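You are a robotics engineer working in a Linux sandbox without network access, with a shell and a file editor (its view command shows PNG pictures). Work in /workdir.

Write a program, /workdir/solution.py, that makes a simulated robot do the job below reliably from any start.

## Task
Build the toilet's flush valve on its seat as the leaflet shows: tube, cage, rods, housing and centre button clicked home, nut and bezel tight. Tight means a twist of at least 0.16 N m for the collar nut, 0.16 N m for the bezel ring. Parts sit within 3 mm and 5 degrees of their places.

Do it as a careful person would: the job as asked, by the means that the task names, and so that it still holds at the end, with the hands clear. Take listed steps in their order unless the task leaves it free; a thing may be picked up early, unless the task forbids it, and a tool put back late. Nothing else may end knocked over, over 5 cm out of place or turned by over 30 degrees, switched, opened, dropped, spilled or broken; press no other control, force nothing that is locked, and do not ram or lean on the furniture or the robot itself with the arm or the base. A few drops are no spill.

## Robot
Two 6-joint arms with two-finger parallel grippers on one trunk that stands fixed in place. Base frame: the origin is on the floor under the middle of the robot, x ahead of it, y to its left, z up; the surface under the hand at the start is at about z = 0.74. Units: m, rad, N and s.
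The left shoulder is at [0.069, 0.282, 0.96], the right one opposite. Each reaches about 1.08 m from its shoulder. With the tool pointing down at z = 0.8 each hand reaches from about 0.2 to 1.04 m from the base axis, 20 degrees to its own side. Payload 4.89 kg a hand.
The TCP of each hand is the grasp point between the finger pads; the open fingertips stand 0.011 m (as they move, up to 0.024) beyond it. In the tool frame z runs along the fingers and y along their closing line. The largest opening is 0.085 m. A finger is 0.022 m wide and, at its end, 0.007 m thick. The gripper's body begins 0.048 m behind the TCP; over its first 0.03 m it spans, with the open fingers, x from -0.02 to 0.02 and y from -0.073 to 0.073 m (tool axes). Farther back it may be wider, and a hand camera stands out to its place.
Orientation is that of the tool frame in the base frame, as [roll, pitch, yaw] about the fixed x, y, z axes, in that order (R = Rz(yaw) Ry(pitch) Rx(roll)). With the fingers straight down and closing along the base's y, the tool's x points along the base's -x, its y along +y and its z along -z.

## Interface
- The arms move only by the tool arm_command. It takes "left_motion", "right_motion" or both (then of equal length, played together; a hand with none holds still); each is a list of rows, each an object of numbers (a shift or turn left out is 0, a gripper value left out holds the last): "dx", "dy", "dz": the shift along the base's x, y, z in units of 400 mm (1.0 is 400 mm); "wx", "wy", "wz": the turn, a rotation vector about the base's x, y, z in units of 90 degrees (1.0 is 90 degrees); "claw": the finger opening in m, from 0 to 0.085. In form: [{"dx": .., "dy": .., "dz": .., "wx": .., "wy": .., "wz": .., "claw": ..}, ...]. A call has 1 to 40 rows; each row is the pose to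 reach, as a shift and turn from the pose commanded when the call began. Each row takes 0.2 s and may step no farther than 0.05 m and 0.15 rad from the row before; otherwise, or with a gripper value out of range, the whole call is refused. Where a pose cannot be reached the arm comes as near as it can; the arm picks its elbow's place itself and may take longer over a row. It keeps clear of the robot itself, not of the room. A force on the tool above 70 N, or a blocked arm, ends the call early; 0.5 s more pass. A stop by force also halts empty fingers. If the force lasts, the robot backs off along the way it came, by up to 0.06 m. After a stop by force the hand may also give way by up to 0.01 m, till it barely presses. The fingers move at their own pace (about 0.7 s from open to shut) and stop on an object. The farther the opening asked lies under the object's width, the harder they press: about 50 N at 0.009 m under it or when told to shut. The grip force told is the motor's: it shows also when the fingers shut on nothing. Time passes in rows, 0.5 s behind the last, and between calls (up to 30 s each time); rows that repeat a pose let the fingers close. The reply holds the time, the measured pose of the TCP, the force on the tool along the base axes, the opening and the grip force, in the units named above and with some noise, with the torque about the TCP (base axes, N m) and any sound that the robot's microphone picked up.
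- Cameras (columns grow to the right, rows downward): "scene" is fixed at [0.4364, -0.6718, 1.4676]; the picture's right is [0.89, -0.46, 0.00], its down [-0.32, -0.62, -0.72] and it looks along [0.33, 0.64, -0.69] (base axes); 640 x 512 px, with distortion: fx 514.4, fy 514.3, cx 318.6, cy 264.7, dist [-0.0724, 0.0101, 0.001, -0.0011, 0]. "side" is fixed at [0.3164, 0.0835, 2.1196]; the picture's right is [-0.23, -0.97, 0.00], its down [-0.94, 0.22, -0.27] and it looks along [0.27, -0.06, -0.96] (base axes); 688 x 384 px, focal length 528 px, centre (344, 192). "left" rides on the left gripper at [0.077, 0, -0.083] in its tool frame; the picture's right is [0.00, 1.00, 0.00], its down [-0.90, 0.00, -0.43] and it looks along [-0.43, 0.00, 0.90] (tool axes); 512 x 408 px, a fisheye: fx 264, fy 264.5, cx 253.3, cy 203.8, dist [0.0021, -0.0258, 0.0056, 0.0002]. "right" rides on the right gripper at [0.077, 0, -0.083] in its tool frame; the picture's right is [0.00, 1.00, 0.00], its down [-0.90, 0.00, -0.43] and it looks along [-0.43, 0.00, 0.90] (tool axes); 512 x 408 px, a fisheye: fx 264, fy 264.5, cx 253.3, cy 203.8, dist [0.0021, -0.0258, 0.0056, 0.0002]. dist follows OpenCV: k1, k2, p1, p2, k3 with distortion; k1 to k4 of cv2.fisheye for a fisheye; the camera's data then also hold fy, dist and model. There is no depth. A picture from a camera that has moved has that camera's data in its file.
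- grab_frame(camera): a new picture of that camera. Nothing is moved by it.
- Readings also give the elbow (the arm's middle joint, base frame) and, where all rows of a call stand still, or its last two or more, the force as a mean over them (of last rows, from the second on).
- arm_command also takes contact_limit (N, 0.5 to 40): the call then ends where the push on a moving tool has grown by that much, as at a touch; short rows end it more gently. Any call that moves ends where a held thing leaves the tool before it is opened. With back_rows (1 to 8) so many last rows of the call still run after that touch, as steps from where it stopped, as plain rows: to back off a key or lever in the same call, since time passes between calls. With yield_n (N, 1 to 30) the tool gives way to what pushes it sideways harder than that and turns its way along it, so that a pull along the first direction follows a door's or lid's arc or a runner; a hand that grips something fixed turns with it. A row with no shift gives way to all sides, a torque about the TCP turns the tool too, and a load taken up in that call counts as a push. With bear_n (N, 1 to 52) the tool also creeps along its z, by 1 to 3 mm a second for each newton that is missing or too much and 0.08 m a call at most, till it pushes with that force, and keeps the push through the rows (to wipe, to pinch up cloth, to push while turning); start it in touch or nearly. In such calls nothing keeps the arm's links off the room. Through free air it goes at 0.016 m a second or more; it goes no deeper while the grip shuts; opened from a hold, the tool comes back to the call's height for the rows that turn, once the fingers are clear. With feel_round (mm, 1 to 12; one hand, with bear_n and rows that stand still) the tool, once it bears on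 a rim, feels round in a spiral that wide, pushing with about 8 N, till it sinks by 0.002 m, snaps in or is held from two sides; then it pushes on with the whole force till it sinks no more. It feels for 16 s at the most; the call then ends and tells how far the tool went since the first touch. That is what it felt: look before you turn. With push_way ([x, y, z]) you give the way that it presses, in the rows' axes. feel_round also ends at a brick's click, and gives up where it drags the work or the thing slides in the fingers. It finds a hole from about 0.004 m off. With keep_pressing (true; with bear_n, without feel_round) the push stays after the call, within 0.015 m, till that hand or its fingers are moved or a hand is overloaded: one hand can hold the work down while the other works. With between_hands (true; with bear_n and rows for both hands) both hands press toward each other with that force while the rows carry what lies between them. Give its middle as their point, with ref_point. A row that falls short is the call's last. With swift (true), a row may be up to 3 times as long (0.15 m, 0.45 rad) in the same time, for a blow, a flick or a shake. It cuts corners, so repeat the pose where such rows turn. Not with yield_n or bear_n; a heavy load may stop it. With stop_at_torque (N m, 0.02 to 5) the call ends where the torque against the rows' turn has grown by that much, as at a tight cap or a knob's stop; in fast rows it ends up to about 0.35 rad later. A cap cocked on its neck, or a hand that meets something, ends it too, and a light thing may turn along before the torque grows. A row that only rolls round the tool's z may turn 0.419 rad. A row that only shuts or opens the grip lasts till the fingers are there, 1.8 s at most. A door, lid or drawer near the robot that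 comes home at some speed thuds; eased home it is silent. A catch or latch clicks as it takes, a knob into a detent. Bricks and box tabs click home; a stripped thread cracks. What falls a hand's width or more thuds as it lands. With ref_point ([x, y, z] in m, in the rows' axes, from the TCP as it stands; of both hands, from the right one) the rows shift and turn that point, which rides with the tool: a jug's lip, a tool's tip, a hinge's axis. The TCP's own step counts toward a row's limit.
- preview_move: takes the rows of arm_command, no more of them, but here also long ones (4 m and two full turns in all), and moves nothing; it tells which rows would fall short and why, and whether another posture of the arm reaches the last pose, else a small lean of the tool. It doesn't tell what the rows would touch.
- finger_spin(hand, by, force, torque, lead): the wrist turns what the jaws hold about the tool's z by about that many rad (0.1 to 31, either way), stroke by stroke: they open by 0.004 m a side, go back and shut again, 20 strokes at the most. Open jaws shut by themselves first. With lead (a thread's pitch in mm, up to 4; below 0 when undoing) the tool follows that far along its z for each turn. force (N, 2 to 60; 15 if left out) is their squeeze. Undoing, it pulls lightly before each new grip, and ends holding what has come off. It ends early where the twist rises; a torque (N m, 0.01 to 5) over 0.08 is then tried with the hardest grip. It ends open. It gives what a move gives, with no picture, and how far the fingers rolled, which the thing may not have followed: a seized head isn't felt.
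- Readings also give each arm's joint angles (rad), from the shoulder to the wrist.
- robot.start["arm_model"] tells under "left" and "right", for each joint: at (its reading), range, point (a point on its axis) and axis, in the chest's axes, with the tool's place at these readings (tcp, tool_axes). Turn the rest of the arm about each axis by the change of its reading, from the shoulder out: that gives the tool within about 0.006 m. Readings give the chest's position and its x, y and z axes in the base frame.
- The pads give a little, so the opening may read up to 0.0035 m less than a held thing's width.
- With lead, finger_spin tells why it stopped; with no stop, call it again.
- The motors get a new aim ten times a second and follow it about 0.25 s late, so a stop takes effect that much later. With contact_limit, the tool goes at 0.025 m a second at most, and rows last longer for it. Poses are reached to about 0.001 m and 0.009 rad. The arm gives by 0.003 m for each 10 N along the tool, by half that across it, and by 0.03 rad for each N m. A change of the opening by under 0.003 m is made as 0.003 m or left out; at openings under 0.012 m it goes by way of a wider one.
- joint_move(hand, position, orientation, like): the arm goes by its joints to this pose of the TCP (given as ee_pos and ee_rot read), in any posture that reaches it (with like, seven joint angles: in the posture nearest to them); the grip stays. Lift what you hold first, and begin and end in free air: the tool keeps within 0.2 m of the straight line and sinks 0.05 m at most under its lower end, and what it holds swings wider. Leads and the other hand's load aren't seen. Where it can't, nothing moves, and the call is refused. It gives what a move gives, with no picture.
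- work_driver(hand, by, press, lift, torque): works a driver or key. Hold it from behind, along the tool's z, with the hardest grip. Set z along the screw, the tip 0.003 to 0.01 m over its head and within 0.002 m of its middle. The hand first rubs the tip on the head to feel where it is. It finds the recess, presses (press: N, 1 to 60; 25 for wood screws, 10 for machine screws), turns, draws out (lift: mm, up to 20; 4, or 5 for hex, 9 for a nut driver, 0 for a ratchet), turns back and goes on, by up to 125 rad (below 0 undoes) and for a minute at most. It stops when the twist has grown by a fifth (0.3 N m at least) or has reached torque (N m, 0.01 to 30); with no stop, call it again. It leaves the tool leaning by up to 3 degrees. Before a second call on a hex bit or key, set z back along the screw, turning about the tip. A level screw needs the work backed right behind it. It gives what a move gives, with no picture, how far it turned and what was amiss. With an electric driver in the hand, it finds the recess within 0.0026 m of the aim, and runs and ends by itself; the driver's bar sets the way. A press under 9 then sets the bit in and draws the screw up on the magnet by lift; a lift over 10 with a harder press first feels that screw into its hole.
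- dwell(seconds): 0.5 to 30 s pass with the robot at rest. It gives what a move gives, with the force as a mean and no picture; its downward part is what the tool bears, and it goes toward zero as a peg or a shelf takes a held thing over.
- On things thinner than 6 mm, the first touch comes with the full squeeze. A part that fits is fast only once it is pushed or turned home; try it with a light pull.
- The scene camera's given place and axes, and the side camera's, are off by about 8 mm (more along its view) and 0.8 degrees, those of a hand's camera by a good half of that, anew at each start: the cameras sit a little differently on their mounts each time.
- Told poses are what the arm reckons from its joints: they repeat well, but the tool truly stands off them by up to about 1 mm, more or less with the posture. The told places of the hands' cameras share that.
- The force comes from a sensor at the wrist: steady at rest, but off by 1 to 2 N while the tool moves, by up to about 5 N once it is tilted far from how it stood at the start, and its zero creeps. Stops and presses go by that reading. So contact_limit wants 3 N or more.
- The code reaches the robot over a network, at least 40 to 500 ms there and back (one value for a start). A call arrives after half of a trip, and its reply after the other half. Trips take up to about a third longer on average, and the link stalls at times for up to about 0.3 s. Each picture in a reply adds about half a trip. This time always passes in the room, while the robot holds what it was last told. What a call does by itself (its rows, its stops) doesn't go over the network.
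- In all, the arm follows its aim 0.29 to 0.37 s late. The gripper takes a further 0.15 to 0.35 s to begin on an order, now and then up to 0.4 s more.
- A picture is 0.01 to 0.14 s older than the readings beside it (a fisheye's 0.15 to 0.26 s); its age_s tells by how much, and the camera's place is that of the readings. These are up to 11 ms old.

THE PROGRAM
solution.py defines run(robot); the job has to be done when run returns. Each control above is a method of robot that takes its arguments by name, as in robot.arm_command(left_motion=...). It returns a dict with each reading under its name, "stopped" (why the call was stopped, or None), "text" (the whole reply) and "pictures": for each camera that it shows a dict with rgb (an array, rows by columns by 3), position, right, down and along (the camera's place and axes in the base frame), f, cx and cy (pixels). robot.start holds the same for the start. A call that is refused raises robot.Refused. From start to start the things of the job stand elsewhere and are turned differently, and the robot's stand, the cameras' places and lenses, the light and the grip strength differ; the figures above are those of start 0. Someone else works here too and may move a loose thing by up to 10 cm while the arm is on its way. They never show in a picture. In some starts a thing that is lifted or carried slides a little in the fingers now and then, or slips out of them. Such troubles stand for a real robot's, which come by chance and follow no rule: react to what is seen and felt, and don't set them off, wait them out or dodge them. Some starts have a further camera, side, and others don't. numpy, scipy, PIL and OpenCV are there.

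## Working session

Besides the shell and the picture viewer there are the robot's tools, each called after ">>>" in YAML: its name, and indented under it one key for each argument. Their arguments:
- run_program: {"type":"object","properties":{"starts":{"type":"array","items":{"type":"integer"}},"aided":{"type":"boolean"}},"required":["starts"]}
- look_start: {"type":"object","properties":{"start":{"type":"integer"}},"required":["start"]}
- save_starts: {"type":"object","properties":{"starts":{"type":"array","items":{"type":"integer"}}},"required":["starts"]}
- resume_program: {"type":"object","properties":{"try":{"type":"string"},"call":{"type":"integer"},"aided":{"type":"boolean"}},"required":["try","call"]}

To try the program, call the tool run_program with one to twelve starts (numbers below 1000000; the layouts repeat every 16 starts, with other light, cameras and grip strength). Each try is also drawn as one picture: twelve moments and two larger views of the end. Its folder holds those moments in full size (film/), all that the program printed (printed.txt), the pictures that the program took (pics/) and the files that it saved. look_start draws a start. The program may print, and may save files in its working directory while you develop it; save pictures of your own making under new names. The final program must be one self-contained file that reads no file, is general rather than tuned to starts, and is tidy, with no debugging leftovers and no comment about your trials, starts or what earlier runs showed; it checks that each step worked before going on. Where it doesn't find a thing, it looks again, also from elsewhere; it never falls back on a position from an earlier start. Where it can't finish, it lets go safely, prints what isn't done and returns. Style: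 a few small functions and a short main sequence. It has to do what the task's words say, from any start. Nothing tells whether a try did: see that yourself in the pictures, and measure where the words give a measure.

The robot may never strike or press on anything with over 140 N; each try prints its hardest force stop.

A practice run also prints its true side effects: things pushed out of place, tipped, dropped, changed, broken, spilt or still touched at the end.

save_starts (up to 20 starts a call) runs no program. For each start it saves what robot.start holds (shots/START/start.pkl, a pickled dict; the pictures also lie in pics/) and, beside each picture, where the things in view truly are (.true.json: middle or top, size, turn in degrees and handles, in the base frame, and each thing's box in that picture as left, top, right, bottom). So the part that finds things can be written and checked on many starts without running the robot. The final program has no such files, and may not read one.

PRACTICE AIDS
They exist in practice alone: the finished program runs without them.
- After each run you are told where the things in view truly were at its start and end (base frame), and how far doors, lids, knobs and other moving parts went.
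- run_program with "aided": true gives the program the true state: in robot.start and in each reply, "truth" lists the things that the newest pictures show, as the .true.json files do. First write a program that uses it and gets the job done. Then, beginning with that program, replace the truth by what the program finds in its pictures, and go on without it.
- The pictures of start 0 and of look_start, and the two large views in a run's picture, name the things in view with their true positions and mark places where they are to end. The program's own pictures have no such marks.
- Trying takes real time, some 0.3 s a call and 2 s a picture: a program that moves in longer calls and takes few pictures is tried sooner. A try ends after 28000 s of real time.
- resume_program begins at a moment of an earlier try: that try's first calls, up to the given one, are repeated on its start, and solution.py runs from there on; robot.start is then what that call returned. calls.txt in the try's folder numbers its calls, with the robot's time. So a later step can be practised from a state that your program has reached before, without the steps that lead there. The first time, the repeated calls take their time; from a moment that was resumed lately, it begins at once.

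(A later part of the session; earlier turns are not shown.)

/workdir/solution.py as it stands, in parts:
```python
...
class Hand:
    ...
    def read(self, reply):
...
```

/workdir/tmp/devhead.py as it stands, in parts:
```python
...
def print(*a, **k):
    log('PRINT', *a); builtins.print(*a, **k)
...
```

```bash
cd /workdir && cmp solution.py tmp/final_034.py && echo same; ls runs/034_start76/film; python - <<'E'
import cv2,numpy as np
ims=[]
for s in (74,75,77,78,79,80,81,82,83):
    im=cv2.imread(f'/workdir/runs/034_start{s}/film.png')[600:1000,70:570].copy()
    import glob
    im=cv2.imread(sorted(glob.glob(f'/workdir/runs/034_start{s}/film/*.png'))[-1]); im=cv2.resize(im,(560,448))
    cv2.putText(im,str(s),(8,28),0,.9,(0,255,255),2); ims.append(im)
cv2.imwrite('/workdir/tmp/b.png',np.vstack([np.hstack(ims[i:i+3]) for i in (0,3,6)]))
E
sed -n 255,520p runs/034_start76/calls.txt | tr '\n' ';' | sed 's/ s arm_command/A/g; s/ s grab_frame/G/g'; echo; ls runs/034_start76/pics | grep png | sed 's/.png//; s/_left/L/; s/_right/R/' | tr '\n' ' ' | cut -c400-
```

```text
same
00_0s.png
01_53s.png
02_121s.png
03_213s.png
04_320s.png
05_502s.png
06_706s.png
07_1109s.png
08_1317s.png
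09_1548s.png
10_1925s.png
11_2230s.png
255 828.7A;256 828.8G;257 832.2A;258 832.3G;259 835.7A;260 835.8G;261 840.4A;262 845.4A;263 845.5G;264 848.9A;265 849.0G;266 852.6A;267 852.7G;268 857.1A;269 857.1G;270 860.8A;271 860.9G;272 864.3A;273 864.4G;274 883.6A;275 883.7G;276 888.9A;277 890.7A;278 893.3A;279 899.0A;280 899.1G;281 901.5A;282 901.6G;283 903.4A;284 907.3A;285 913.2A;286 913.3G;287 915.3A;288 918.2A;289 919.7A;290 922.1A;291 928.7A;292 938.1A;293 940.7A;294 940.7G;295 946.0A;296 947.5A;297 950.1A;298 958.9A;299 961.5A;300 961.5G;301 963.5A;302 966.5A;303 968.0A;304 970.4A;305 979.3A;306 979.4G;307 984.7A;308 987.0A;309 989.5A;310 998.3A;311 998.4G;312 1000.4A;313 1003.2A;314 1004.8A;315 1007.2A;316 1013.8A;317 1013.8G;318 1019.1A;319 1021.3A;320 1023.9A;321 1030.9A;322 1031.0G;323 1033.2A;324 1033.2G;325 1035.0A;326 1038.1A;327 1042.0A;328 1042.1G;329 1045.5A;330 1045.6G;331 1049.2A;332 1049.3G;333 1053.7A;334 1053.8G;335 1057.2A;336 1057.3G;337 1060.7A;338 1060.8G;339 1065.4A;340 1070.6A;341 1070.7G;342 1074.1A;343 1074.2G;344 1077.8A;345 1077.9G;346 1082.3A;347 1082.4G;348 1086.0A;349 1086.1G;350 1089.5A;351 1089.5G;352 1108.7A;353 1115.7A;354 1115.8G;355 1122.4A;356 1122.5G;357 1129.1A;358 1129.2G;359 1143.1A;360 1149.3A;361 1149.4G;362 1154.8A;363 1154.9G;364 1160.1A;365 1160.2G;366 1174.0A;367 1180.6A;368 1180.7G;369 1187.5A;370 1187.6G;371 1194.2A;372 1194.3G;373 1206.8A;374 1209.4A;375 1209.4G;376 1216.6A;377 1216.7G;378 1220.1A;379 1220.2G;380 1223.6A;381 1223.7G;382 1228.1A;383 1228.2G;384 1231.8A;385 1231.8G;386 1235.3A;387 1235.3G;388 1240.2A;389 1244.9A;390 1245.0G;391 1248.4A;392 1248.5G;393 1252.1A;394 1252.2G;395 1256.6A;396 1256.7G;397 1260.3A;398 1260.4G;399 1263.8A;400 1263.9G;401 1280.9A;402 1287.9A;403 1288.0G;404 1294.6A;405 1294.7G;406 1301.5A;407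 1301.6G;408 1317.2A;409 1317.2G;410 1322.3A;411 1322.4G;412 1327.4A;413 1327.5G;414 1342.4A;415 1349.0A;416 1349.0G;417 1354.9A;418 1354.9G;419 1360.6A;420 1360.7G;421 1375.5A;422 1382.0A;423 1382.1G;424 1385.5A;425 1385.6G;426 1389.2A;427 1389.3G;428 1393.7A;429 1393.8G;430 1397.4A;431 1397.5G;432 1400.9A;433 1401.0G;434 1405.6A;435 1410.6A;436 1410.7G;437 1414.1A;438 1414.2G;439 1417.6A;440 1417.7G;441 1422.1A;442 1422.1G;443 1425.8A;444 1425.8G;445 1429.2A;446 1429.3G;447 1448.3A;448 1455.3A;449 1455.3G;450 1462.0A;451 1462.0G;452 1468.8A;453 1468.9G;454 1485.0A;455 1485.1G;456 1490.1A;457 1490.2G;458 1495.2A;459 1495.3G;460 1511.2A;461 1517.8A;462 1517.9G;463 1523.9A;464 1524.1G;465 1529.5A;466 1529.6G;467 1547.8A;468 1551.0A;469 1552.3A;470 1560.5A;471 1566.9A;472 1567.0G;473 1570.4A;474 1570.5G;475 1573.9A;476 1574.0G;477 1578.4A;478 1578.4G;479 1582.0A;480 1582.1G;481 1585.5A;482 1585.6G;483 1590.2A;484 1595.4A;485 1595.5G;486 1598.9A;487 1599.0G;488 1602.6A;489 1602.7G;490 1607.1A;491 1607.2G;492 1610.8A;493 1610.9G;494 1614.3A;495 1614.4G;496 1633.9A;497 1640.8A;498 1640.9G;499 1647.5A;500 1647.6G;501 1654.4A;502 1654.5G;503 1670.0A;504 1671.4A;505 1671.5G;506 1678.3A;507 1678.4G;508 1685.2A;509 1685.3G;510 1700.4A;511 1701.8A;512 1701.9G;513 1708.5A;514 1708.6G;515 1715.2A;516 1715.3G;517 1724.6A;518 1724.7G;519 1728.1A;520 1728.2G;
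308R 310R 312R 314R 316R 319R 324R 326R 330R 339L 345L 351L 357L 363L 368L 370L 375L 377L 379L 381L 383L 385L 388R 390R 392R 394R 396R 398R 402L 404L 406L 409R 411R 413R 417L 419L 421L 424L 426L 428L 430L 432L 434L 436L 440R 442R 444R 446R 448R 450R 453L 455L 457L 460L 462L 464L 467R 469R 471R 474L 476L 479L 481L 483L 485L 488R 490R 492R 494R 496R 498R 501L 503L 506L 508L 510L 512L 515R 517R 519R 526L 528L 530L 532L 534L 536L 539R 541R 543R 545R 547R 549R 553L 555L 557L 560L 562L 564L 567L 569L 571L 574L 576L 578L 580L 582L 584L 587R 589R 591R 593R 595R 597R 600L 602L 604L 608L 610L 612L 614L 616L 618L 620L 622L 624L 626L 628L 630L 633R 635R 637R 639R 642R 644R 647L 649L 651L 654L 656L 658L 661R 664R 666R 669R 672L 674L 676L 678L 680L 682L 685R 687R 689R 691R 693R 695R 699L 701L 703L 706L 708L 710L 713L 715L 717L 
```

View /workdir/tmp/b.png

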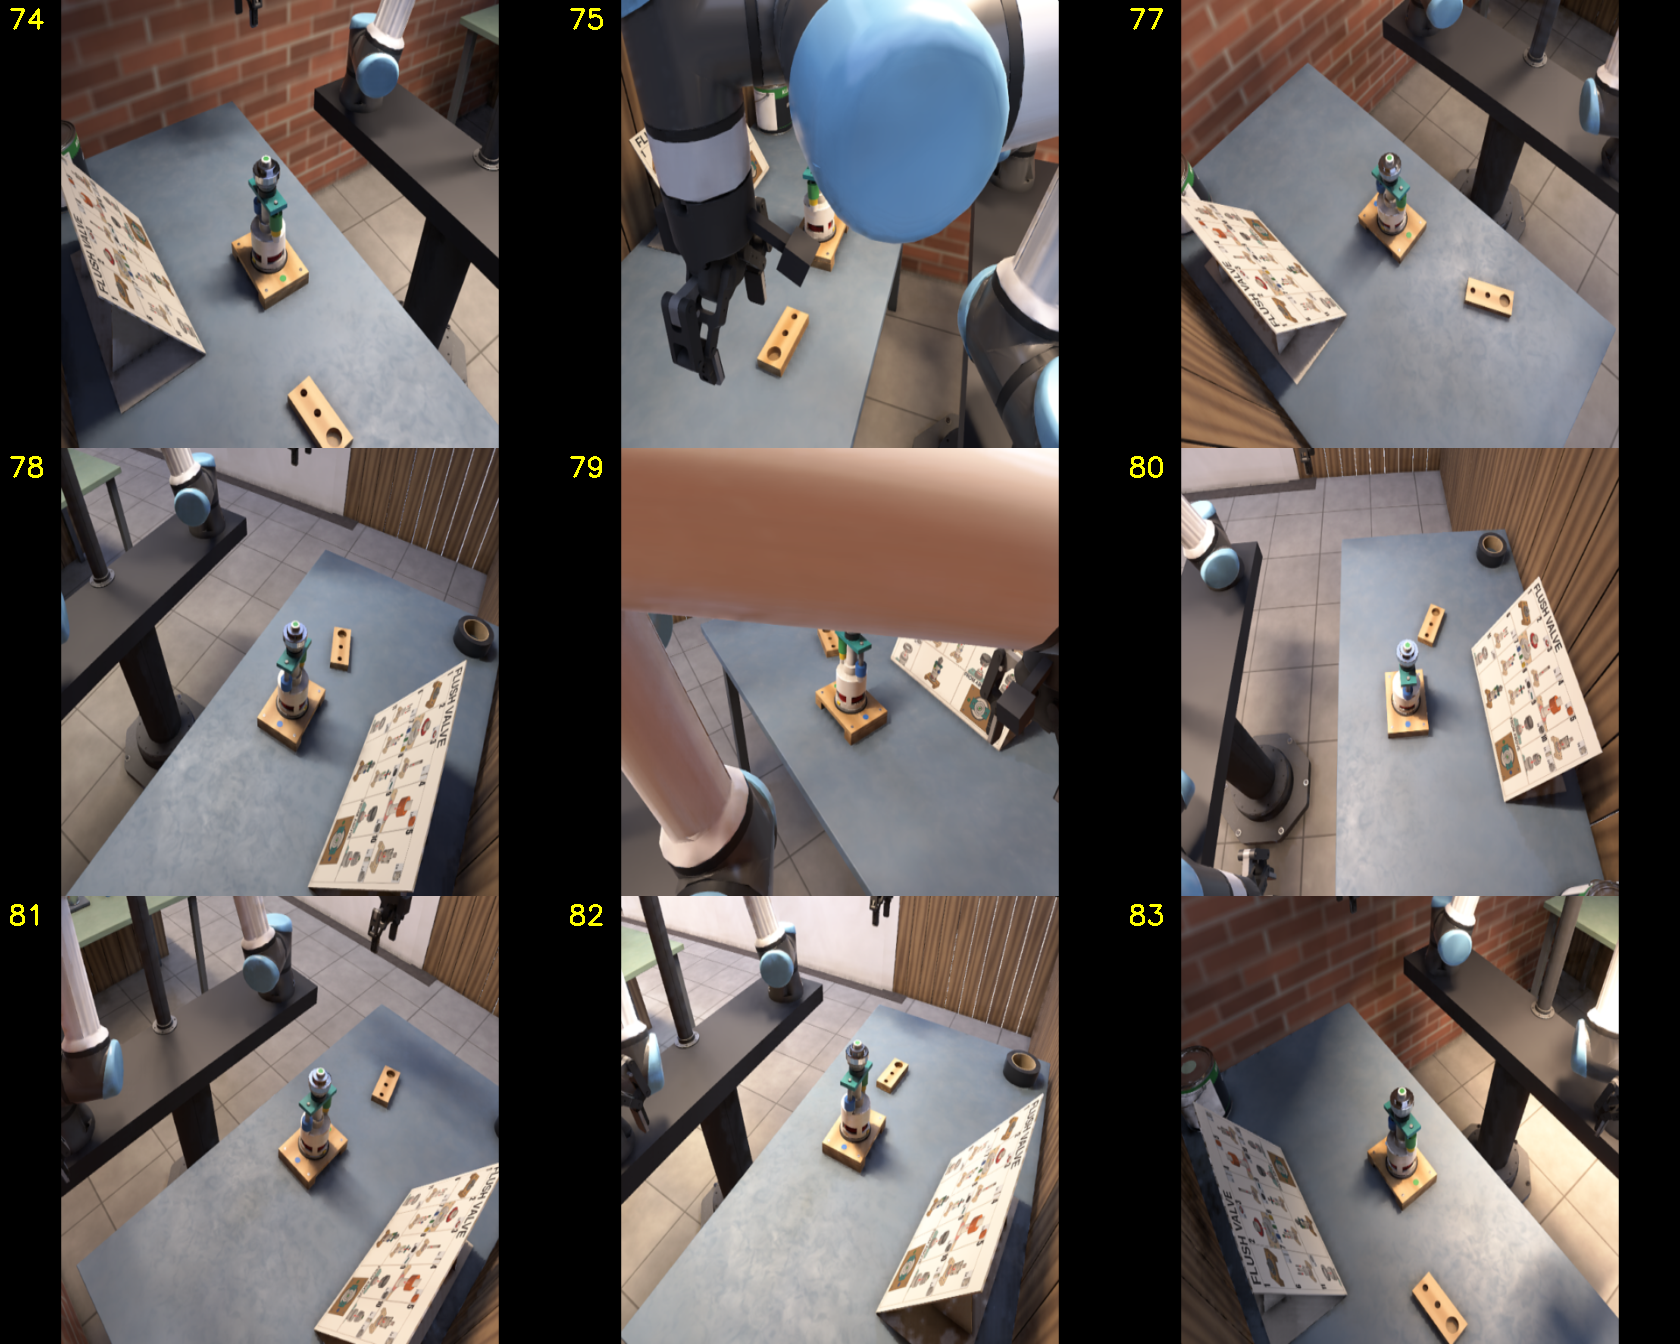

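View /workdir/runs/034_start76/film.png

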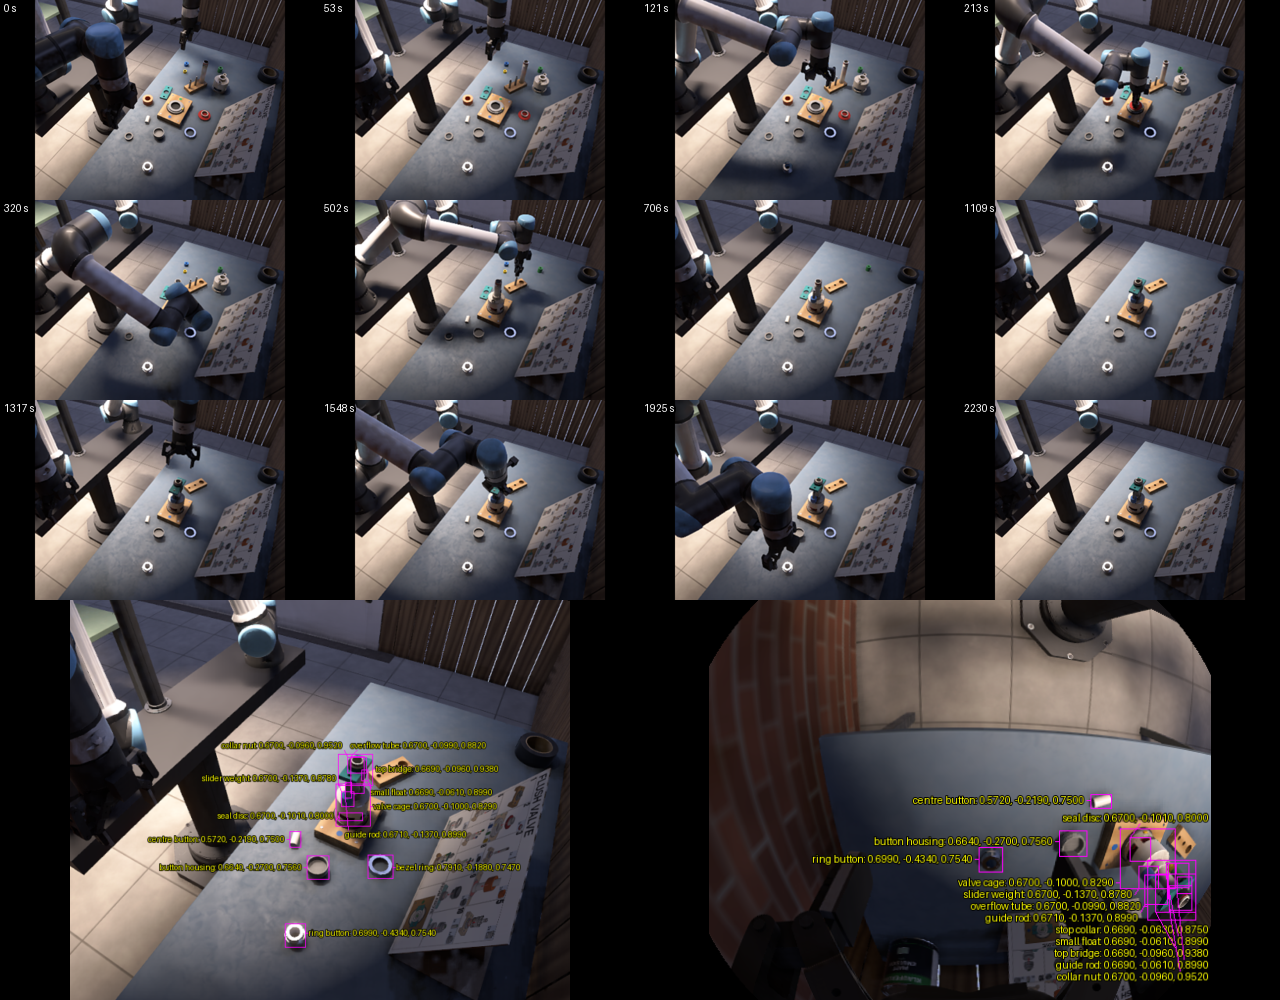

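```bash
cd /workdir && cmp solution.py tmp/final_034.py && echo same && wc -l solution.py && python -c "import ast;ast.parse(open('solution.py').read());print('parses')" && grep -nE "open\(|pickle|truth|\.save|imwrite|os\.|TODO|debug" solution.py; ls runs | tail -12; cat runs/034_start76/printed.txt
```

```text
same
1515 solution.py
parses
033_start5
033_start8
034_start74
034_start75
034_start76
034_start77
034_start78
034_start79
034_start80
034_start81
034_start82
034_start83
Trying again: the small float was not gripped.
Trying again: the collar nut slipped out of the fingers.
The collar nut slides past its thread: turning it over.
Trying again: the collar nut slipped out of the fingers.
Trying again: the collar nut is not where it was.
Trying again: the collar nut cannot be gripped where it is.
Trying again: the right hand did not get where it had to.
Trying again: the collar nut was not found.
Trying again: the collar nut was not found.
Trying again: the collar nut is not where it was.
Trying again: the collar nut was not found.
Stopped: the collar nut could not be fitted. Not done: collar nut, button housing, ring button, centre button, bezel ring.
```

```bash
cd /workdir && sed -n 1,520p solution.py
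```

```text
"""Builds the toilet's flush valve on its seat, in the order of the leaflet.

Lengths are in mm, angles in rad, forces in N; poses are 4 x 4 matrices in the base frame.
Things are found by fitting their outlines to the pictures of the two hand cameras.
"""
import itertools
import re
from contextlib import suppress
from dataclasses import dataclass, replace
from functools import cached_property, lru_cache

import cv2
import numpy as np
from numpy.linalg import inv, norm
from scipy.optimize import least_squares
from scipy.spatial.transform import Rotation

TABLE = 740.0


class Failed(Exception):
    """A step could not be done."""


# ---------------------------------------------------------------- poses

def twist(v):
    """Pose (or stack of poses) from a shift and a rotation vector."""
    v = np.asarray(v, float)
    out = np.zeros(v.shape[:-1] + (4, 4))
    out[..., :3, :3] = Rotation.from_rotvec(v[..., 3:]).as_matrix()
    out[..., :3, 3] = v[..., :3]
    out[..., 3, 3] = 1
    return out


def pose(x=0, y=0, z=0, yaw=0, pitch=0):
    return twist([x, y, z, 0, 0, yaw]) @ twist([0, 0, 0, 0, pitch, 0])


def tool_pose(x, y, z, yaw=0, lean=0):
    """Fingers down; at yaw 0 the camera is on the robot's side, and a lean above 0 brings it to the top."""
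    return pose(x, y, z, yaw, np.pi + lean)


def raised(frame, height):
    return pose(z=height) @ frame


def level(frame):
    """The frame with the same origin and the base's axes."""
    return pose(*frame[:3, 3])


def apply(frame, points):
    return points @ np.swapaxes(frame[..., :3, :3], -1, -2) + frame[..., None, :3, 3]


def turn_vector(frame):
    return Rotation.from_matrix(frame[:3, :3]).as_rotvec()


def heading(vector):
    return np.arctan2(vector[1], vector[0])


def wrap(angle):
    return (angle + np.pi) % (2 * np.pi) - np.pi


def grid(*axes):
    return np.stack(np.meshgrid(*axes, indexing="ij"), -1).reshape(-1, len(axes))


# ---------------------------------------------------------------- shapes

def circle(z, radius, x=0):
    angle = np.linspace(0, 2 * np.pi, int(np.clip(2.5 * radius, 20, 64)), endpoint=False)
    cos, sin = np.cos(angle), np.sin(angle)
    return np.c_[x + radius * cos, radius * sin, z + 0 * cos, -sin, cos, 0 * cos]


def segment(a, b):
    a, step = np.array(a, float), np.subtract(b, a)
    count = int(np.clip(norm(step) / 3, 2, 20))
    return np.c_[a + np.outer((np.arange(count) + 0.5) / count, step), np.tile(step / norm(step), (count, 1))]


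def span(start, way, low, high):
    """The stretch of the rays start + t * way that lies between low and high, for one coordinate."""
    way = np.where(abs(way) < 1e-9, 1e-9, way)
    a, b = (low - start) / way, (high - start) / way
    return np.minimum(a, b), np.maximum(a, b)


@dataclass(frozen=True)
class Shape:
    """A solid, z up from its foot. Edges are rows of a point and its tangent."""
    rings: tuple = ()   # (z from, z to, inner radius, outer radius, x)
    boxes: tuple = ()   # (x from, x to, y from, y to, z from, z to)
    marks: tuple = ()   # circles on its faces: (z, radius, x)

    def __add__(self, other):
        return Shape(self.rings + other.rings, self.boxes + other.boxes, self.marks + other.marks)

    @cached_property
    def height(self):
        return max([ring[1] for ring in self.rings] + [box[5] for box in self.boxes])

    @cached_property
    def radius(self):
        return max([0] + [ring[3] for ring in self.rings])

    @cached_property
    def creases(self):
        """The edges that stay in place whichever side they are seen from."""
        def solid(z, radius, x):
            return any(a < z < b and inner < radius < outer and at == x for a, b, inner, outer, at in self.rings)
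        rims = {(z, r, ring[4]) for ring in self.rings for z in ring[:2] for r in ring[2:4] if r}
        edges = [circle(z, r, x) for z, r, x in sorted(rims)
                 if sum(solid(z + dz, r + dr, x) for dz in (-0.1, 0.1) for dr in (-0.1, 0.1)) % 2]
        edges += [circle(*mark) for mark in self.marks]
        for x0, x1, y0, y1, _, top in self.boxes:
            corners = [(x0, y0, top), (x1, y0, top), (x1, y1, top), (x0, y1, top)]
            edges += [segment(corners[i - 1], corners[i]) for i in range(4)]
        return np.vstack(edges)

    def outline(self, eye):
        """The edges and the silhouettes that are seen from eye."""
        edges = [self.creases]
        for low, high, _, radius, x in self.rings:
            away = np.hypot(eye[0] - x, eye[1])
            if away > 1.2 * radius and high - low > 8:
                for angle in heading((eye[0] - x, eye[1])) + np.array([-1, 1]) * np.arccos(radius / away):
                    at = (x + radius * np.cos(angle), radius * np.sin(angle))
                    edges.append(segment((*at, low), (*at, high)))
        edges = np.vstack(edges)
        return edges[~self.hides(edges[:, :3], eye)]

    def hides(self, points, eye, skin=0.15):
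        """Which of the points this solid, less its skin, hides from eye."""
        way = eye - points
        hidden = np.zeros(len(points), bool)
        for low, high, inner, outer, x in self.rings:
            enter, leave = np.clip(span(points[:, 2], way[:, 2], low + skin, high - skin), 0, 1)
            start, flat = points[:, :2] - (x, 0), way[:, :2]
            nearest = np.clip(-(start * flat).sum(1) / ((flat ** 2).sum(1) + 1e-9), enter, leave)
            least, *ends = (norm(start + t[:, None] * flat, axis=1) for t in (nearest, enter, leave))
            hidden |= (enter < leave) & (least < outer - skin) & (np.maximum(*ends) > (inner and inner + skin))
        for box in self.boxes:
            enter, leave = np.clip(span(points, way, np.add(box[::2], skin), np.subtract(box[1::2], skin)), 0, 1)
            hidden |= enter.max(1) < leave.min(1)
        return hidden

    def distance(self, points, far=12):
        """The least distance of the points from this solid, up to far; below 0 inside it."""
        points = points[((points > self.bounds[0] - far) & (points < self.bounds[1] + far)).all(1)]
        if not len(points):
            return far
        beyond = [np.maximum(box[::2] - points, points - box[1::2]) for box in self.boxes]
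        for low, high, inner, outer, x in self.rings:
            radius, z = np.hypot(points[:, 0] - x, points[:, 1]), points[:, 2]
            beyond.append(np.stack([np.maximum(radius - outer, (inner or -outer) - radius), low - z, z - high], 1))
        beyond = np.vstack(beyond)
        return min(far, (norm(np.maximum(beyond, 0), axis=1) + np.minimum(beyond.max(1), 0)).min())

    @cached_property
    def bounds(self):
        return self.hull.min(0), self.hull.max(0)

    @cached_property
    def filled(self):
        return Shape(tuple((low, high, 0, outer, x) for low, high, _, outer, x in self.rings), self.boxes)

    @cached_property
    def hull(self):
        """Points on its outside, for testing clearance."""
        points = [circle(z, outer, x)[::2, :3] for low, high, _, outer, x in self.rings
                  for z in np.linspace(low, high, 2 + int((high - low) / 25))]
        points += [grid(*(np.linspace(a, b, min(2 + int((b - a) / 16), 9)) for a, b in zip(box[::2], box[1::2])))
                   for box in self.boxes]
        return np.vstack(points)


def turned(*rings, marks=()):
    return Shape(rings=tuple((*ring, 0) for ring in rings), marks=marks)


def lying(shape):
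    """How a round part rests on its side, with its middle over the origin."""
    return pose(-shape.height / 2, 0, shape.radius, pitch=np.pi / 2) @ pose(yaw=np.pi / 2)


def aslant(shape, tilt):
    """How a stepped part rests on two of its rims, with its axis tilted this far."""
    frame = pose(pitch=tilt) @ pose(z=-shape.height / 2, yaw=np.pi / 2)
    return raised(frame, -lowest(shape, frame))


def reversed_(shape, frame):
    """The same place, with the ends changed over."""
    return frame @ twist([0, 0, shape.height, np.pi, 0, 0])


def spacing(shape, frame, others):
    """The least distance from a solid to the others, which are (shape, pose) pairs."""
    own = apply(frame, shape.hull)
    theirs = np.vstack([apply(at, other.hull) for other, at in others])
    return min([shape.distance(apply(inv(frame), theirs))]
               + [other.distance(apply(inv(at), own)) for other, at in others if other.boxes])


def lowest(shape, frame):
    return apply(frame, shape.hull)[:, 2].min()


def misplaced(shape, frame, others):
    """Whether a solid, seen from above, lies in one of the others, or else hangs in the air."""
    x, y, base = *(frame @ (0, 0, shape.height / 2, 1))[:2], min(lowest(shape, frame), frame[2, 3])
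    inside, borne = (any(other.filled.distance(apply(inv(at), grid([x], [y], base + heights))) < within for other, at in others)
                     for heights, within in ((np.arange(8, 60, 6), 3), (np.array([-3]), 0)))
    return inside or base > TABLE + 10 and not borne


SEAT = turned((34, 37, 0, 46), (37, 43, 24, 43.3), (43, 49, 24, 36.5)) + Shape(
    boxes=((-85, 85, -62, 62, 22, 34),), marks=((34, 8, 66.4), (34, 8, -66.4)))
HOLDER = Shape(boxes=((-65, 65, -28, 28, 0, 22),))
LEAFLET = Shape(boxes=((0, 150, -225, 225, 0, 315),))
ROD = turned((0, 69, 0, 5.9), (69, 82.6, 0, 4))
ROD_X = 37
SHAPES = {
    "seat": SEAT,
    "holder": HOLDER,
    "leaflet": LEAFLET,
    "seal disc": turned((0, 6, 0, 23), (6, 10, 0, 32), (10, 24, 14.3, 18.1)),
    "overflow tube": turned((0, 168, 11.4, 13.8), marks=((158.2, 13.8, 0), (163, 13.8, 0))),
    "ring float": turned((0, 30, 14.7, 27.9)),
    "valve cage": turned((0, 68, 37, 40.6), (68, 71, 14.6, 40.6), (71, 92, 14.6, 20.5)) + Shape(
        rings=((68, 84, 6.3, 9.5, ROD_X), (68, 84, 6.3, 9.5, -ROD_X))),
    "first rod": ROD,
    "second rod": ROD,
    "slider weight": turned((0, 22, 6.3, 14.3)),
    "stop collar": turned((0, 16, 6.3, 10.9)),
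    "small float": turned((0, 32, 6.3, 14.3)),
    "top bridge": Shape(boxes=((-50, 50, -21, 21, 0, 10),), marks=((10, 14.8, 0), (10, 4.8, ROD_X), (10, 4.8, -ROD_X))),
    "collar nut": turned((0, 12, 14.1, 20.1)),
    "button housing": turned((0, 12.3, 14, 17.5), (12.3, 16.5, 0, 25.5), (16.5, 32, 22.3, 25.5)),
    "ring button": turned((0, 15.7, 10.4, 21.8), (15.7, 28, 10.4, 19.3)),
    "centre button": turned((0, 37, 0, 10), (37, 38, 0, 9.2), marks=((38, 6.3, 0),)),
    "bezel ring": turned((0, 10, 25.5, 28.4), (10, 13, 19.9, 28.4)),
}

CAMERA = twist([77, 0, -83, 0, -0.4451, 0]) @ pose(yaw=np.pi / 2)
WRIST = Shape(rings=((-200, -100, 0, 39, 0), (-300, -200, 0, 58, 0)),
              boxes=((-59, -33, -19, 19, -122, -84), (66, 101, -14, 14, -118, -84)))


def fingertip(gap):
    """How far the fingertips stand beyond the TCP."""
    return np.interp(gap, (0, 20, 40, 60, 70, 85), (24.1, 24.2, 22.6, 18.8, 16.2, 11.1))


@lru_cache(maxsize=None)
def gripper(gap):
    """Fingers and palm in the tool frame, at an opening in whole mm."""
    pad, tip = gap / 2, fingertip(gap)
    finger = ((-11, 11, pad, pad + 7, tip - 8, tip), (-11, 11, pad, pad + 14, tip - 38, tip - 8),
              (-20, 20, pad, pad + 30, tip - 52, tip - 35))
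    other = tuple((a, b, -d, -c, e, f) for a, b, c, d, e, f in finger)
    return Shape(boxes=finger + other + ((-20, 20, -73, 73, -100, -48),))


@lru_cache(maxsize=None)
def whole_hand(gap):
    return gripper(gap) + WRIST


# ---------------------------------------------------------------- the leaflet

@dataclass(frozen=True)
class Part:
    name: str
    mate: str               # what it goes into or over; empty while it is only moved on the table
    foot: float             # height of its foot over the table once it is home
    width: float            # where it is gripped
    floor: float            # the fingertips stay this far over its foot
    joint: str = "rests"    # or "clicks" or "screws"
    x: float = 0            # its place toward the green dot
    leans: tuple = (0, -0.2, 0.2, -0.4)     # of the hand against its axis, the best first
    turns: tuple = ()       # of the hand about its axis, where it is not round
    slides: tuple = (0,)    # how far it may be left to slide down
    depth: float = 99       # the fingertips go no farther beyond its axis
    base: tuple = (0,) * 6  # shift and turn of the frame in which the grip is laid out

    @property
    def shape(self):
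        return SHAPES[self.name]

    @property
    def way(self):
        """How far it travels once its foot has come to the top of its mate."""
        if not self.mate:
            return 0
        return sum(part.foot for part in PARTS if part.name == self.mate) + SHAPES[self.mate].height - self.foot


PARTS = (
    Part("seal disc", "seat", 44, 36.2, 11.5),
    Part("overflow tube", "seal disc", 54, 27.6, 135, "clicks"),
    Part("ring float", "overflow tube", 68, 55.8, 4, leans=(1.0, 0.68), slides=(0, 26)),
    Part("valve cage", "overflow tube", 43, 41, 73, "clicks", leans=(0.62, 0.7, -0.62),
         turns=tuple(grid((0, np.pi), np.linspace(-0.9, 0.9, 9)).sum(1))),
    Part("first rod", "valve cage", 117.5, 11.8, 49, "clicks", ROD_X),
    Part("second rod", "valve cage", 117.5, 11.8, 49, "clicks", -ROD_X),
    Part("slider weight", "second rod", 127, 28.6, 9, x=-ROD_X),
    Part("stop collar", "first rod", 127, 21.8, 5, x=ROD_X),
    Part("small float", "first rod", 143, 28.6, 14, x=ROD_X),
    Part("top bridge", "overflow tube", 186, 42, 2, turns=(0, np.pi)),
    Part("collar nut", "overflow tube", 196, 40.4, 5.5, "screws"),
    Part("button housing", "overflow tube", 210, 51, 15, "clicks"),
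    Part("ring button", "button housing", 226, 38.2, 17.5),
    Part("centre button", "ring button", 226, 20, 29.5, "clicks"),
    Part("bezel ring", "ring button", 231.5, 57.5, 3, "screws"),
)
PART = {part.name: part for part in PARTS}
IN_HOLDER = {"overflow tube": 42, "second rod": -6, "first rod": -48}
SLIM = (*IN_HOLDER, "centre button")     # these can go straight home from lying on their side
TWO_ENDED = ("seat", "holder", "valve cage", "top bridge")
CAGE_SLANT = 2.35     # the tilt at which the cage rests on its neck and shoulder
COLOURS = {"seal disc": (2, -1, -1), "ring float": (1, 0, -1), "slider weight": (-1, 0, 1), "stop collar": (2, 1, -3),
           "small float": (-1, 2, -1), "top bridge": (-2, 1, 1), "holder": (1, 0, -1)}
PRESSED = {"overflow tube": (168, 16), "valve cage": (71, 50), "first rod": (82.6, 0), "second rod": (82.6, 0),
           "button housing": (32, 41), "centre button": (38, 0)}    # the face that the fingertips push on, and their opening

# ---------------------------------------------------------------- pictures

def edge_field(image):
    """Per pixel: the edge's strength, from 0 to 1, at twice the angle of its normal."""
    image = cv2.GaussianBlur(image, (0, 0), 0.7)
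    dx, dy = (cv2.Sobel(image, -1, i, 1 - i) / 8 for i in (1, 0))
    xx, yy, xy = (dx * dx).sum(2), (dy * dy).sum(2), (dx * dy).sum(2)
    lit = (xx + yy)[::4, ::4][image[::4, ::4].sum(2) > 0]
    grain = np.median(lit) if len(lit) else 0
    return (xx - yy + 2j * xy) / (xx + yy + 5 * grain + 10)


class View:
    """One picture of a hand's fisheye camera."""

    def __init__(self, hand, picture):
        self.hand, self.lens = hand, picture
        self.rgb = picture["rgb"].astype(np.float32)
        self.smooth = cv2.GaussianBlur(self.rgb, (0, 0), 0.6)
        self.told = twist(np.r_[1000 * np.array(picture["position"]), 0, 0, 0])
        self.told[:3, :3] = Rotation.from_matrix(np.array([picture[k] for k in ("right", "down", "along")]).T).as_matrix()
        self.tool = self.told @ inv(CAMERA)
        self.fingers = gripper(round(hand.gap))
        self.heeded = np.ones(self.rgb.shape[:2], np.uint8)

    @property
    def camera(self):
        return self.told @ self.hand.mount

    @cached_property
    def field(self):
        return edge_field(self.rgb)

    def pixels(self, points, camera=None):
        x, y, z = np.moveaxis(apply(inv(self.camera if camera is None else camera), points), -1, 0)
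        off = np.hypot(x, y) + 1e-9
        angle = np.arctan2(off, z)
        scale = angle * np.polyval([*self.lens["dist"][::-1], 1], np.minimum(angle, 1.4) ** 2) / off
        return np.stack([self.lens["cx"] + self.lens["f"] * scale * x, self.lens["cy"] + self.lens["fy"] * scale * y], -1)

    def framed(self, pixels):
        off = pixels - (self.lens["cx"], self.lens["cy"])
        return (abs(off) < np.array(self.rgb.shape[1::-1]) / 2 - 8).all(-1) & (norm(off, axis=-1) < 262)

    def sees(self, points, others=()):
        """Which points are in the picture, hidden neither by the hand nor by the others: (shape, pose) pairs."""
        seen = self.framed(self.pixels(points))
        for shape, frame, skin in [(self.fingers, self.tool, -1)] + [(*other, 0.15) for other in others]:
            local = apply(inv(frame), np.vstack([points, self.camera[:3, 3]]))
            seen &= ~shape.hides(local[:-1], local[-1], skin)
        return seen

    def outline(self, shape, frame, others=()):
        edges = shape.outline((inv(frame) @ self.camera)[:3, 3])
        return edges[self.sees(apply(frame, edges[:, :3]), others)]

    def trace(self, edges, frames):
        """Pixels and unit normals of the edges of a thing at one pose or a stack of poses."""
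        at = self.pixels(apply(frames, edges[:, :3]))
        along = self.pixels(apply(frames, edges[:, :3] + 0.1 * edges[:, 3:])) - at
        return at, along[..., ::-1] * (1, -1) / (norm(along, axis=-1, keepdims=True) + 1e-9)

    def overlook(self, solids):
        """From now on, takes no heed of the edges that these known things account for."""
        for shape, frame in solids:
            at, normal = self.trace(self.outline(shape, frame), frame)
            along = 5 * normal[:, ::-1] * (1, -1)
            cv2.polylines(self.heeded, np.rint(np.stack([at - along, at + along], 1)).astype(np.int32), False, 0, 4)

    def match(self, edges, frames):
        """How well each edge lies on an edge of the picture, at each pose: 1 at best, about 0 by chance."""
        at, normal = self.trace(edges, frames)
        column, row = np.moveaxis(np.rint(at).astype(int).clip(0, np.array(self.rgb.shape[1::-1]) - 1), -1, 0)
        return self.heeded[row, column] * (self.field[row, column] * (normal @ (1, -1j)) ** 2).real

    def sample(self, pixels):
        pixels = pixels.astype(np.float32)
        return cv2.remap(self.smooth, pixels[..., 0], pixels[..., 1], cv2.INTER_CUBIC)

    def nearest_edges(self, at, normal, reach):
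        """Along each normal, the offset of the best edge within reach pixels, and a weight for it."""
        steps = np.arange(-reach - 1, reach + 1.01, 0.25)
        line = at[:, None] + steps[:, None] * normal[:, None]
        profile = sum(self.sample(line + side * normal[:, None, ::-1] * (1, -1)) for side in (-1, 0, 1)) / 3
        slope, steps = norm(profile[:, 6:] - profile[:, :-6], axis=2), steps[3:-3]
        before, here, after = slope[:, :-2], slope[:, 1:-1], slope[:, 2:]
        peaks = here * (here >= before) * (here >= after) * np.exp(-(steps[1:-1] / reach) ** 2)
        best = np.arange(len(at)), peaks.argmax(1)
        bend = np.minimum(before[best] - 2 * here[best] + after[best], -1e-3)
        offset = steps[1:-1][best[1]] + np.clip((before[best] - after[best]) / bend, -1, 1) / 8
        return np.c_[offset, peaks[best] ** 2 / (peaks[best] ** 2 + 12 ** 2)]

    def colour(self, points):
        return np.median(self.sample(self.pixels(points)[None])[0], axis=0)


def refine(views, shape, start, slack, pivot=None, others=()):
    """Fits a pose to the nearest edges; slack is how far it is likely to be off along and about the axes of pivot."""
    pivot = start if pivot is None else pivot
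    axes = np.diag(slack)[np.flatnonzero(slack)]
    x = np.zeros(len(axes))

    def placed(x):
        return pivot @ twist(x @ axes) @ inv(pivot) @ start

    for reach in (3, 2, 1.5, 1.5):
        rows = [np.zeros((0, len(x) + 2))]
        for view in views:
            edges = view.outline(shape, placed(x), others)
            if len(edges):
                at, normal = view.trace(edges, placed(x))
                nudged = view.pixels(apply(placed(x + 0.01 * np.eye(len(x))), edges[:, :3]))
                rows.append(np.c_[((nudged - at) * normal).sum(-1).T / 0.01, view.nearest_edges(at, normal, reach)])
        rows = np.vstack(rows)
        slopes, offsets, weights, step = rows[:, :-2], rows[:, -2], rows[:, -1], 0 * x
        for _ in range(6):
            trust = weights / (1 + ((offsets - slopes @ step) / (reach / 3)) ** 2)
            step = np.linalg.solve(slopes.T * trust @ slopes + np.eye(len(x)), slopes.T @ (trust * offsets) - x)
        x = x + step
    return placed(x)


def quality(views, shape, frame, others=()):
    """The share of the outline that lies right on edges of the pictures."""
    hits = [np.zeros(5)]
    for view in views:
        edges = view.outline(shape, frame, others)
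        if len(edges):
            offsets = view.nearest_edges(*view.trace(edges, frame), 1.5)[:, 0]
            hits.append(view.match(edges, frame) * np.exp(-(offsets / 0.9) ** 2))
    return np.concatenate(hits).mean()


def search(view, shape, start, ranges, pivot=None, others=()):
    """The best pose on a grid; ranges holds (half width, step) for axes 0 to 5 of pivot."""
    pivot = start if pivot is None else pivot
    edges = view.outline(shape, start, others)
    if len(edges) < 15:
        return start
    axes = [np.arange(-round(half / step), round(half / step) + 1) * step
            for half, step in (ranges.get(axis, (0, 1)) for axis in range(6))]
    frames = pivot @ twist(grid(*axes)) @ inv(pivot) @ start
    edges = edges[::1 + len(edges) // 200]
    scores = np.concatenate([view.match(edges, frames[i:i + 1000]).mean(1) for i in range(0, len(frames), 1000)])
    return frames[scores.argmax()]


def rolled(view, shape, frame, others):
    """The pose, turned about its own axis if the picture shows that plainly."""
    ways = [frame @ pose(yaw=turn) for turn in np.arange(-1.55, 1.6, 0.05)]
    best = max(ways, key=lambda way: quality([view], shape, way, others))
    return best if quality([view], shape, best, others) > 1.1 * quality([view], shape, frame, others) else frame


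def adjust_mount(views, fits, seat):
    """Sets the camera's mount so that its views agree on one pose of the seat, which it returns."""
    points = SEAT.creases[::8, :3]
    seen = [(view, points[shown], view.pixels(apply(fit, points[shown])))
            for view, fit in zip(views, fits) for shown in [view.sees(apply(fit, points))]]
    slack = np.array([3, 3, 6, 0.008, 0.008, 0.008, 10, 10, 0.3, 0, 0, 0.1])

    def misfit(x):
        mount, frame = twist((x * slack)[:6]), seat @ twist((x * slack)[6:])
        errors = [(view.pixels(apply(frame, own), view.told @ mount) - at).ravel() for view, own, at in seen]
        return np.concatenate(errors + [x / 2])

    solution = least_squares(misfit, np.zeros(12), loss="soft_l1", f_scale=0.5)
    views[0].hand.mount = twist((solution.x * slack)[:6])
    return seat @ twist((solution.x * slack)[6:])


def calibrate(views, seat):
    """Finds how the camera sits on its mount from several views of the seat; returns the seat's pose."""
    views = [view for view in views if view.sees(apply(seat, SEAT.creases[:, :3])).mean() > 0.85]
    wide = {0: (21, 1.5), 1: (21, 1.5), 2: (20, 10), 5: (0.04, 0.02)}
    for ranges in (wide, {0: (6, 1), 1: (6, 1), 2: (6, 3)}, {}) * 2:
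        fits = [refine([view], SEAT, search(view, SEAT, seat, ranges), (3, 3, 6, 0.015, 0.015, 0.015)) for view in views]
        seat = adjust_mount(views, fits, seat)
        if not ranges and quality(views, SEAT, seat) > 0.45:
            return seat
    raise Failed("a hand's camera could not be calibrated on the seat")

# ---------------------------------------------------------------- the table from above

class Survey:
    """Pictures laid together into plans of the table, one for each height."""
```

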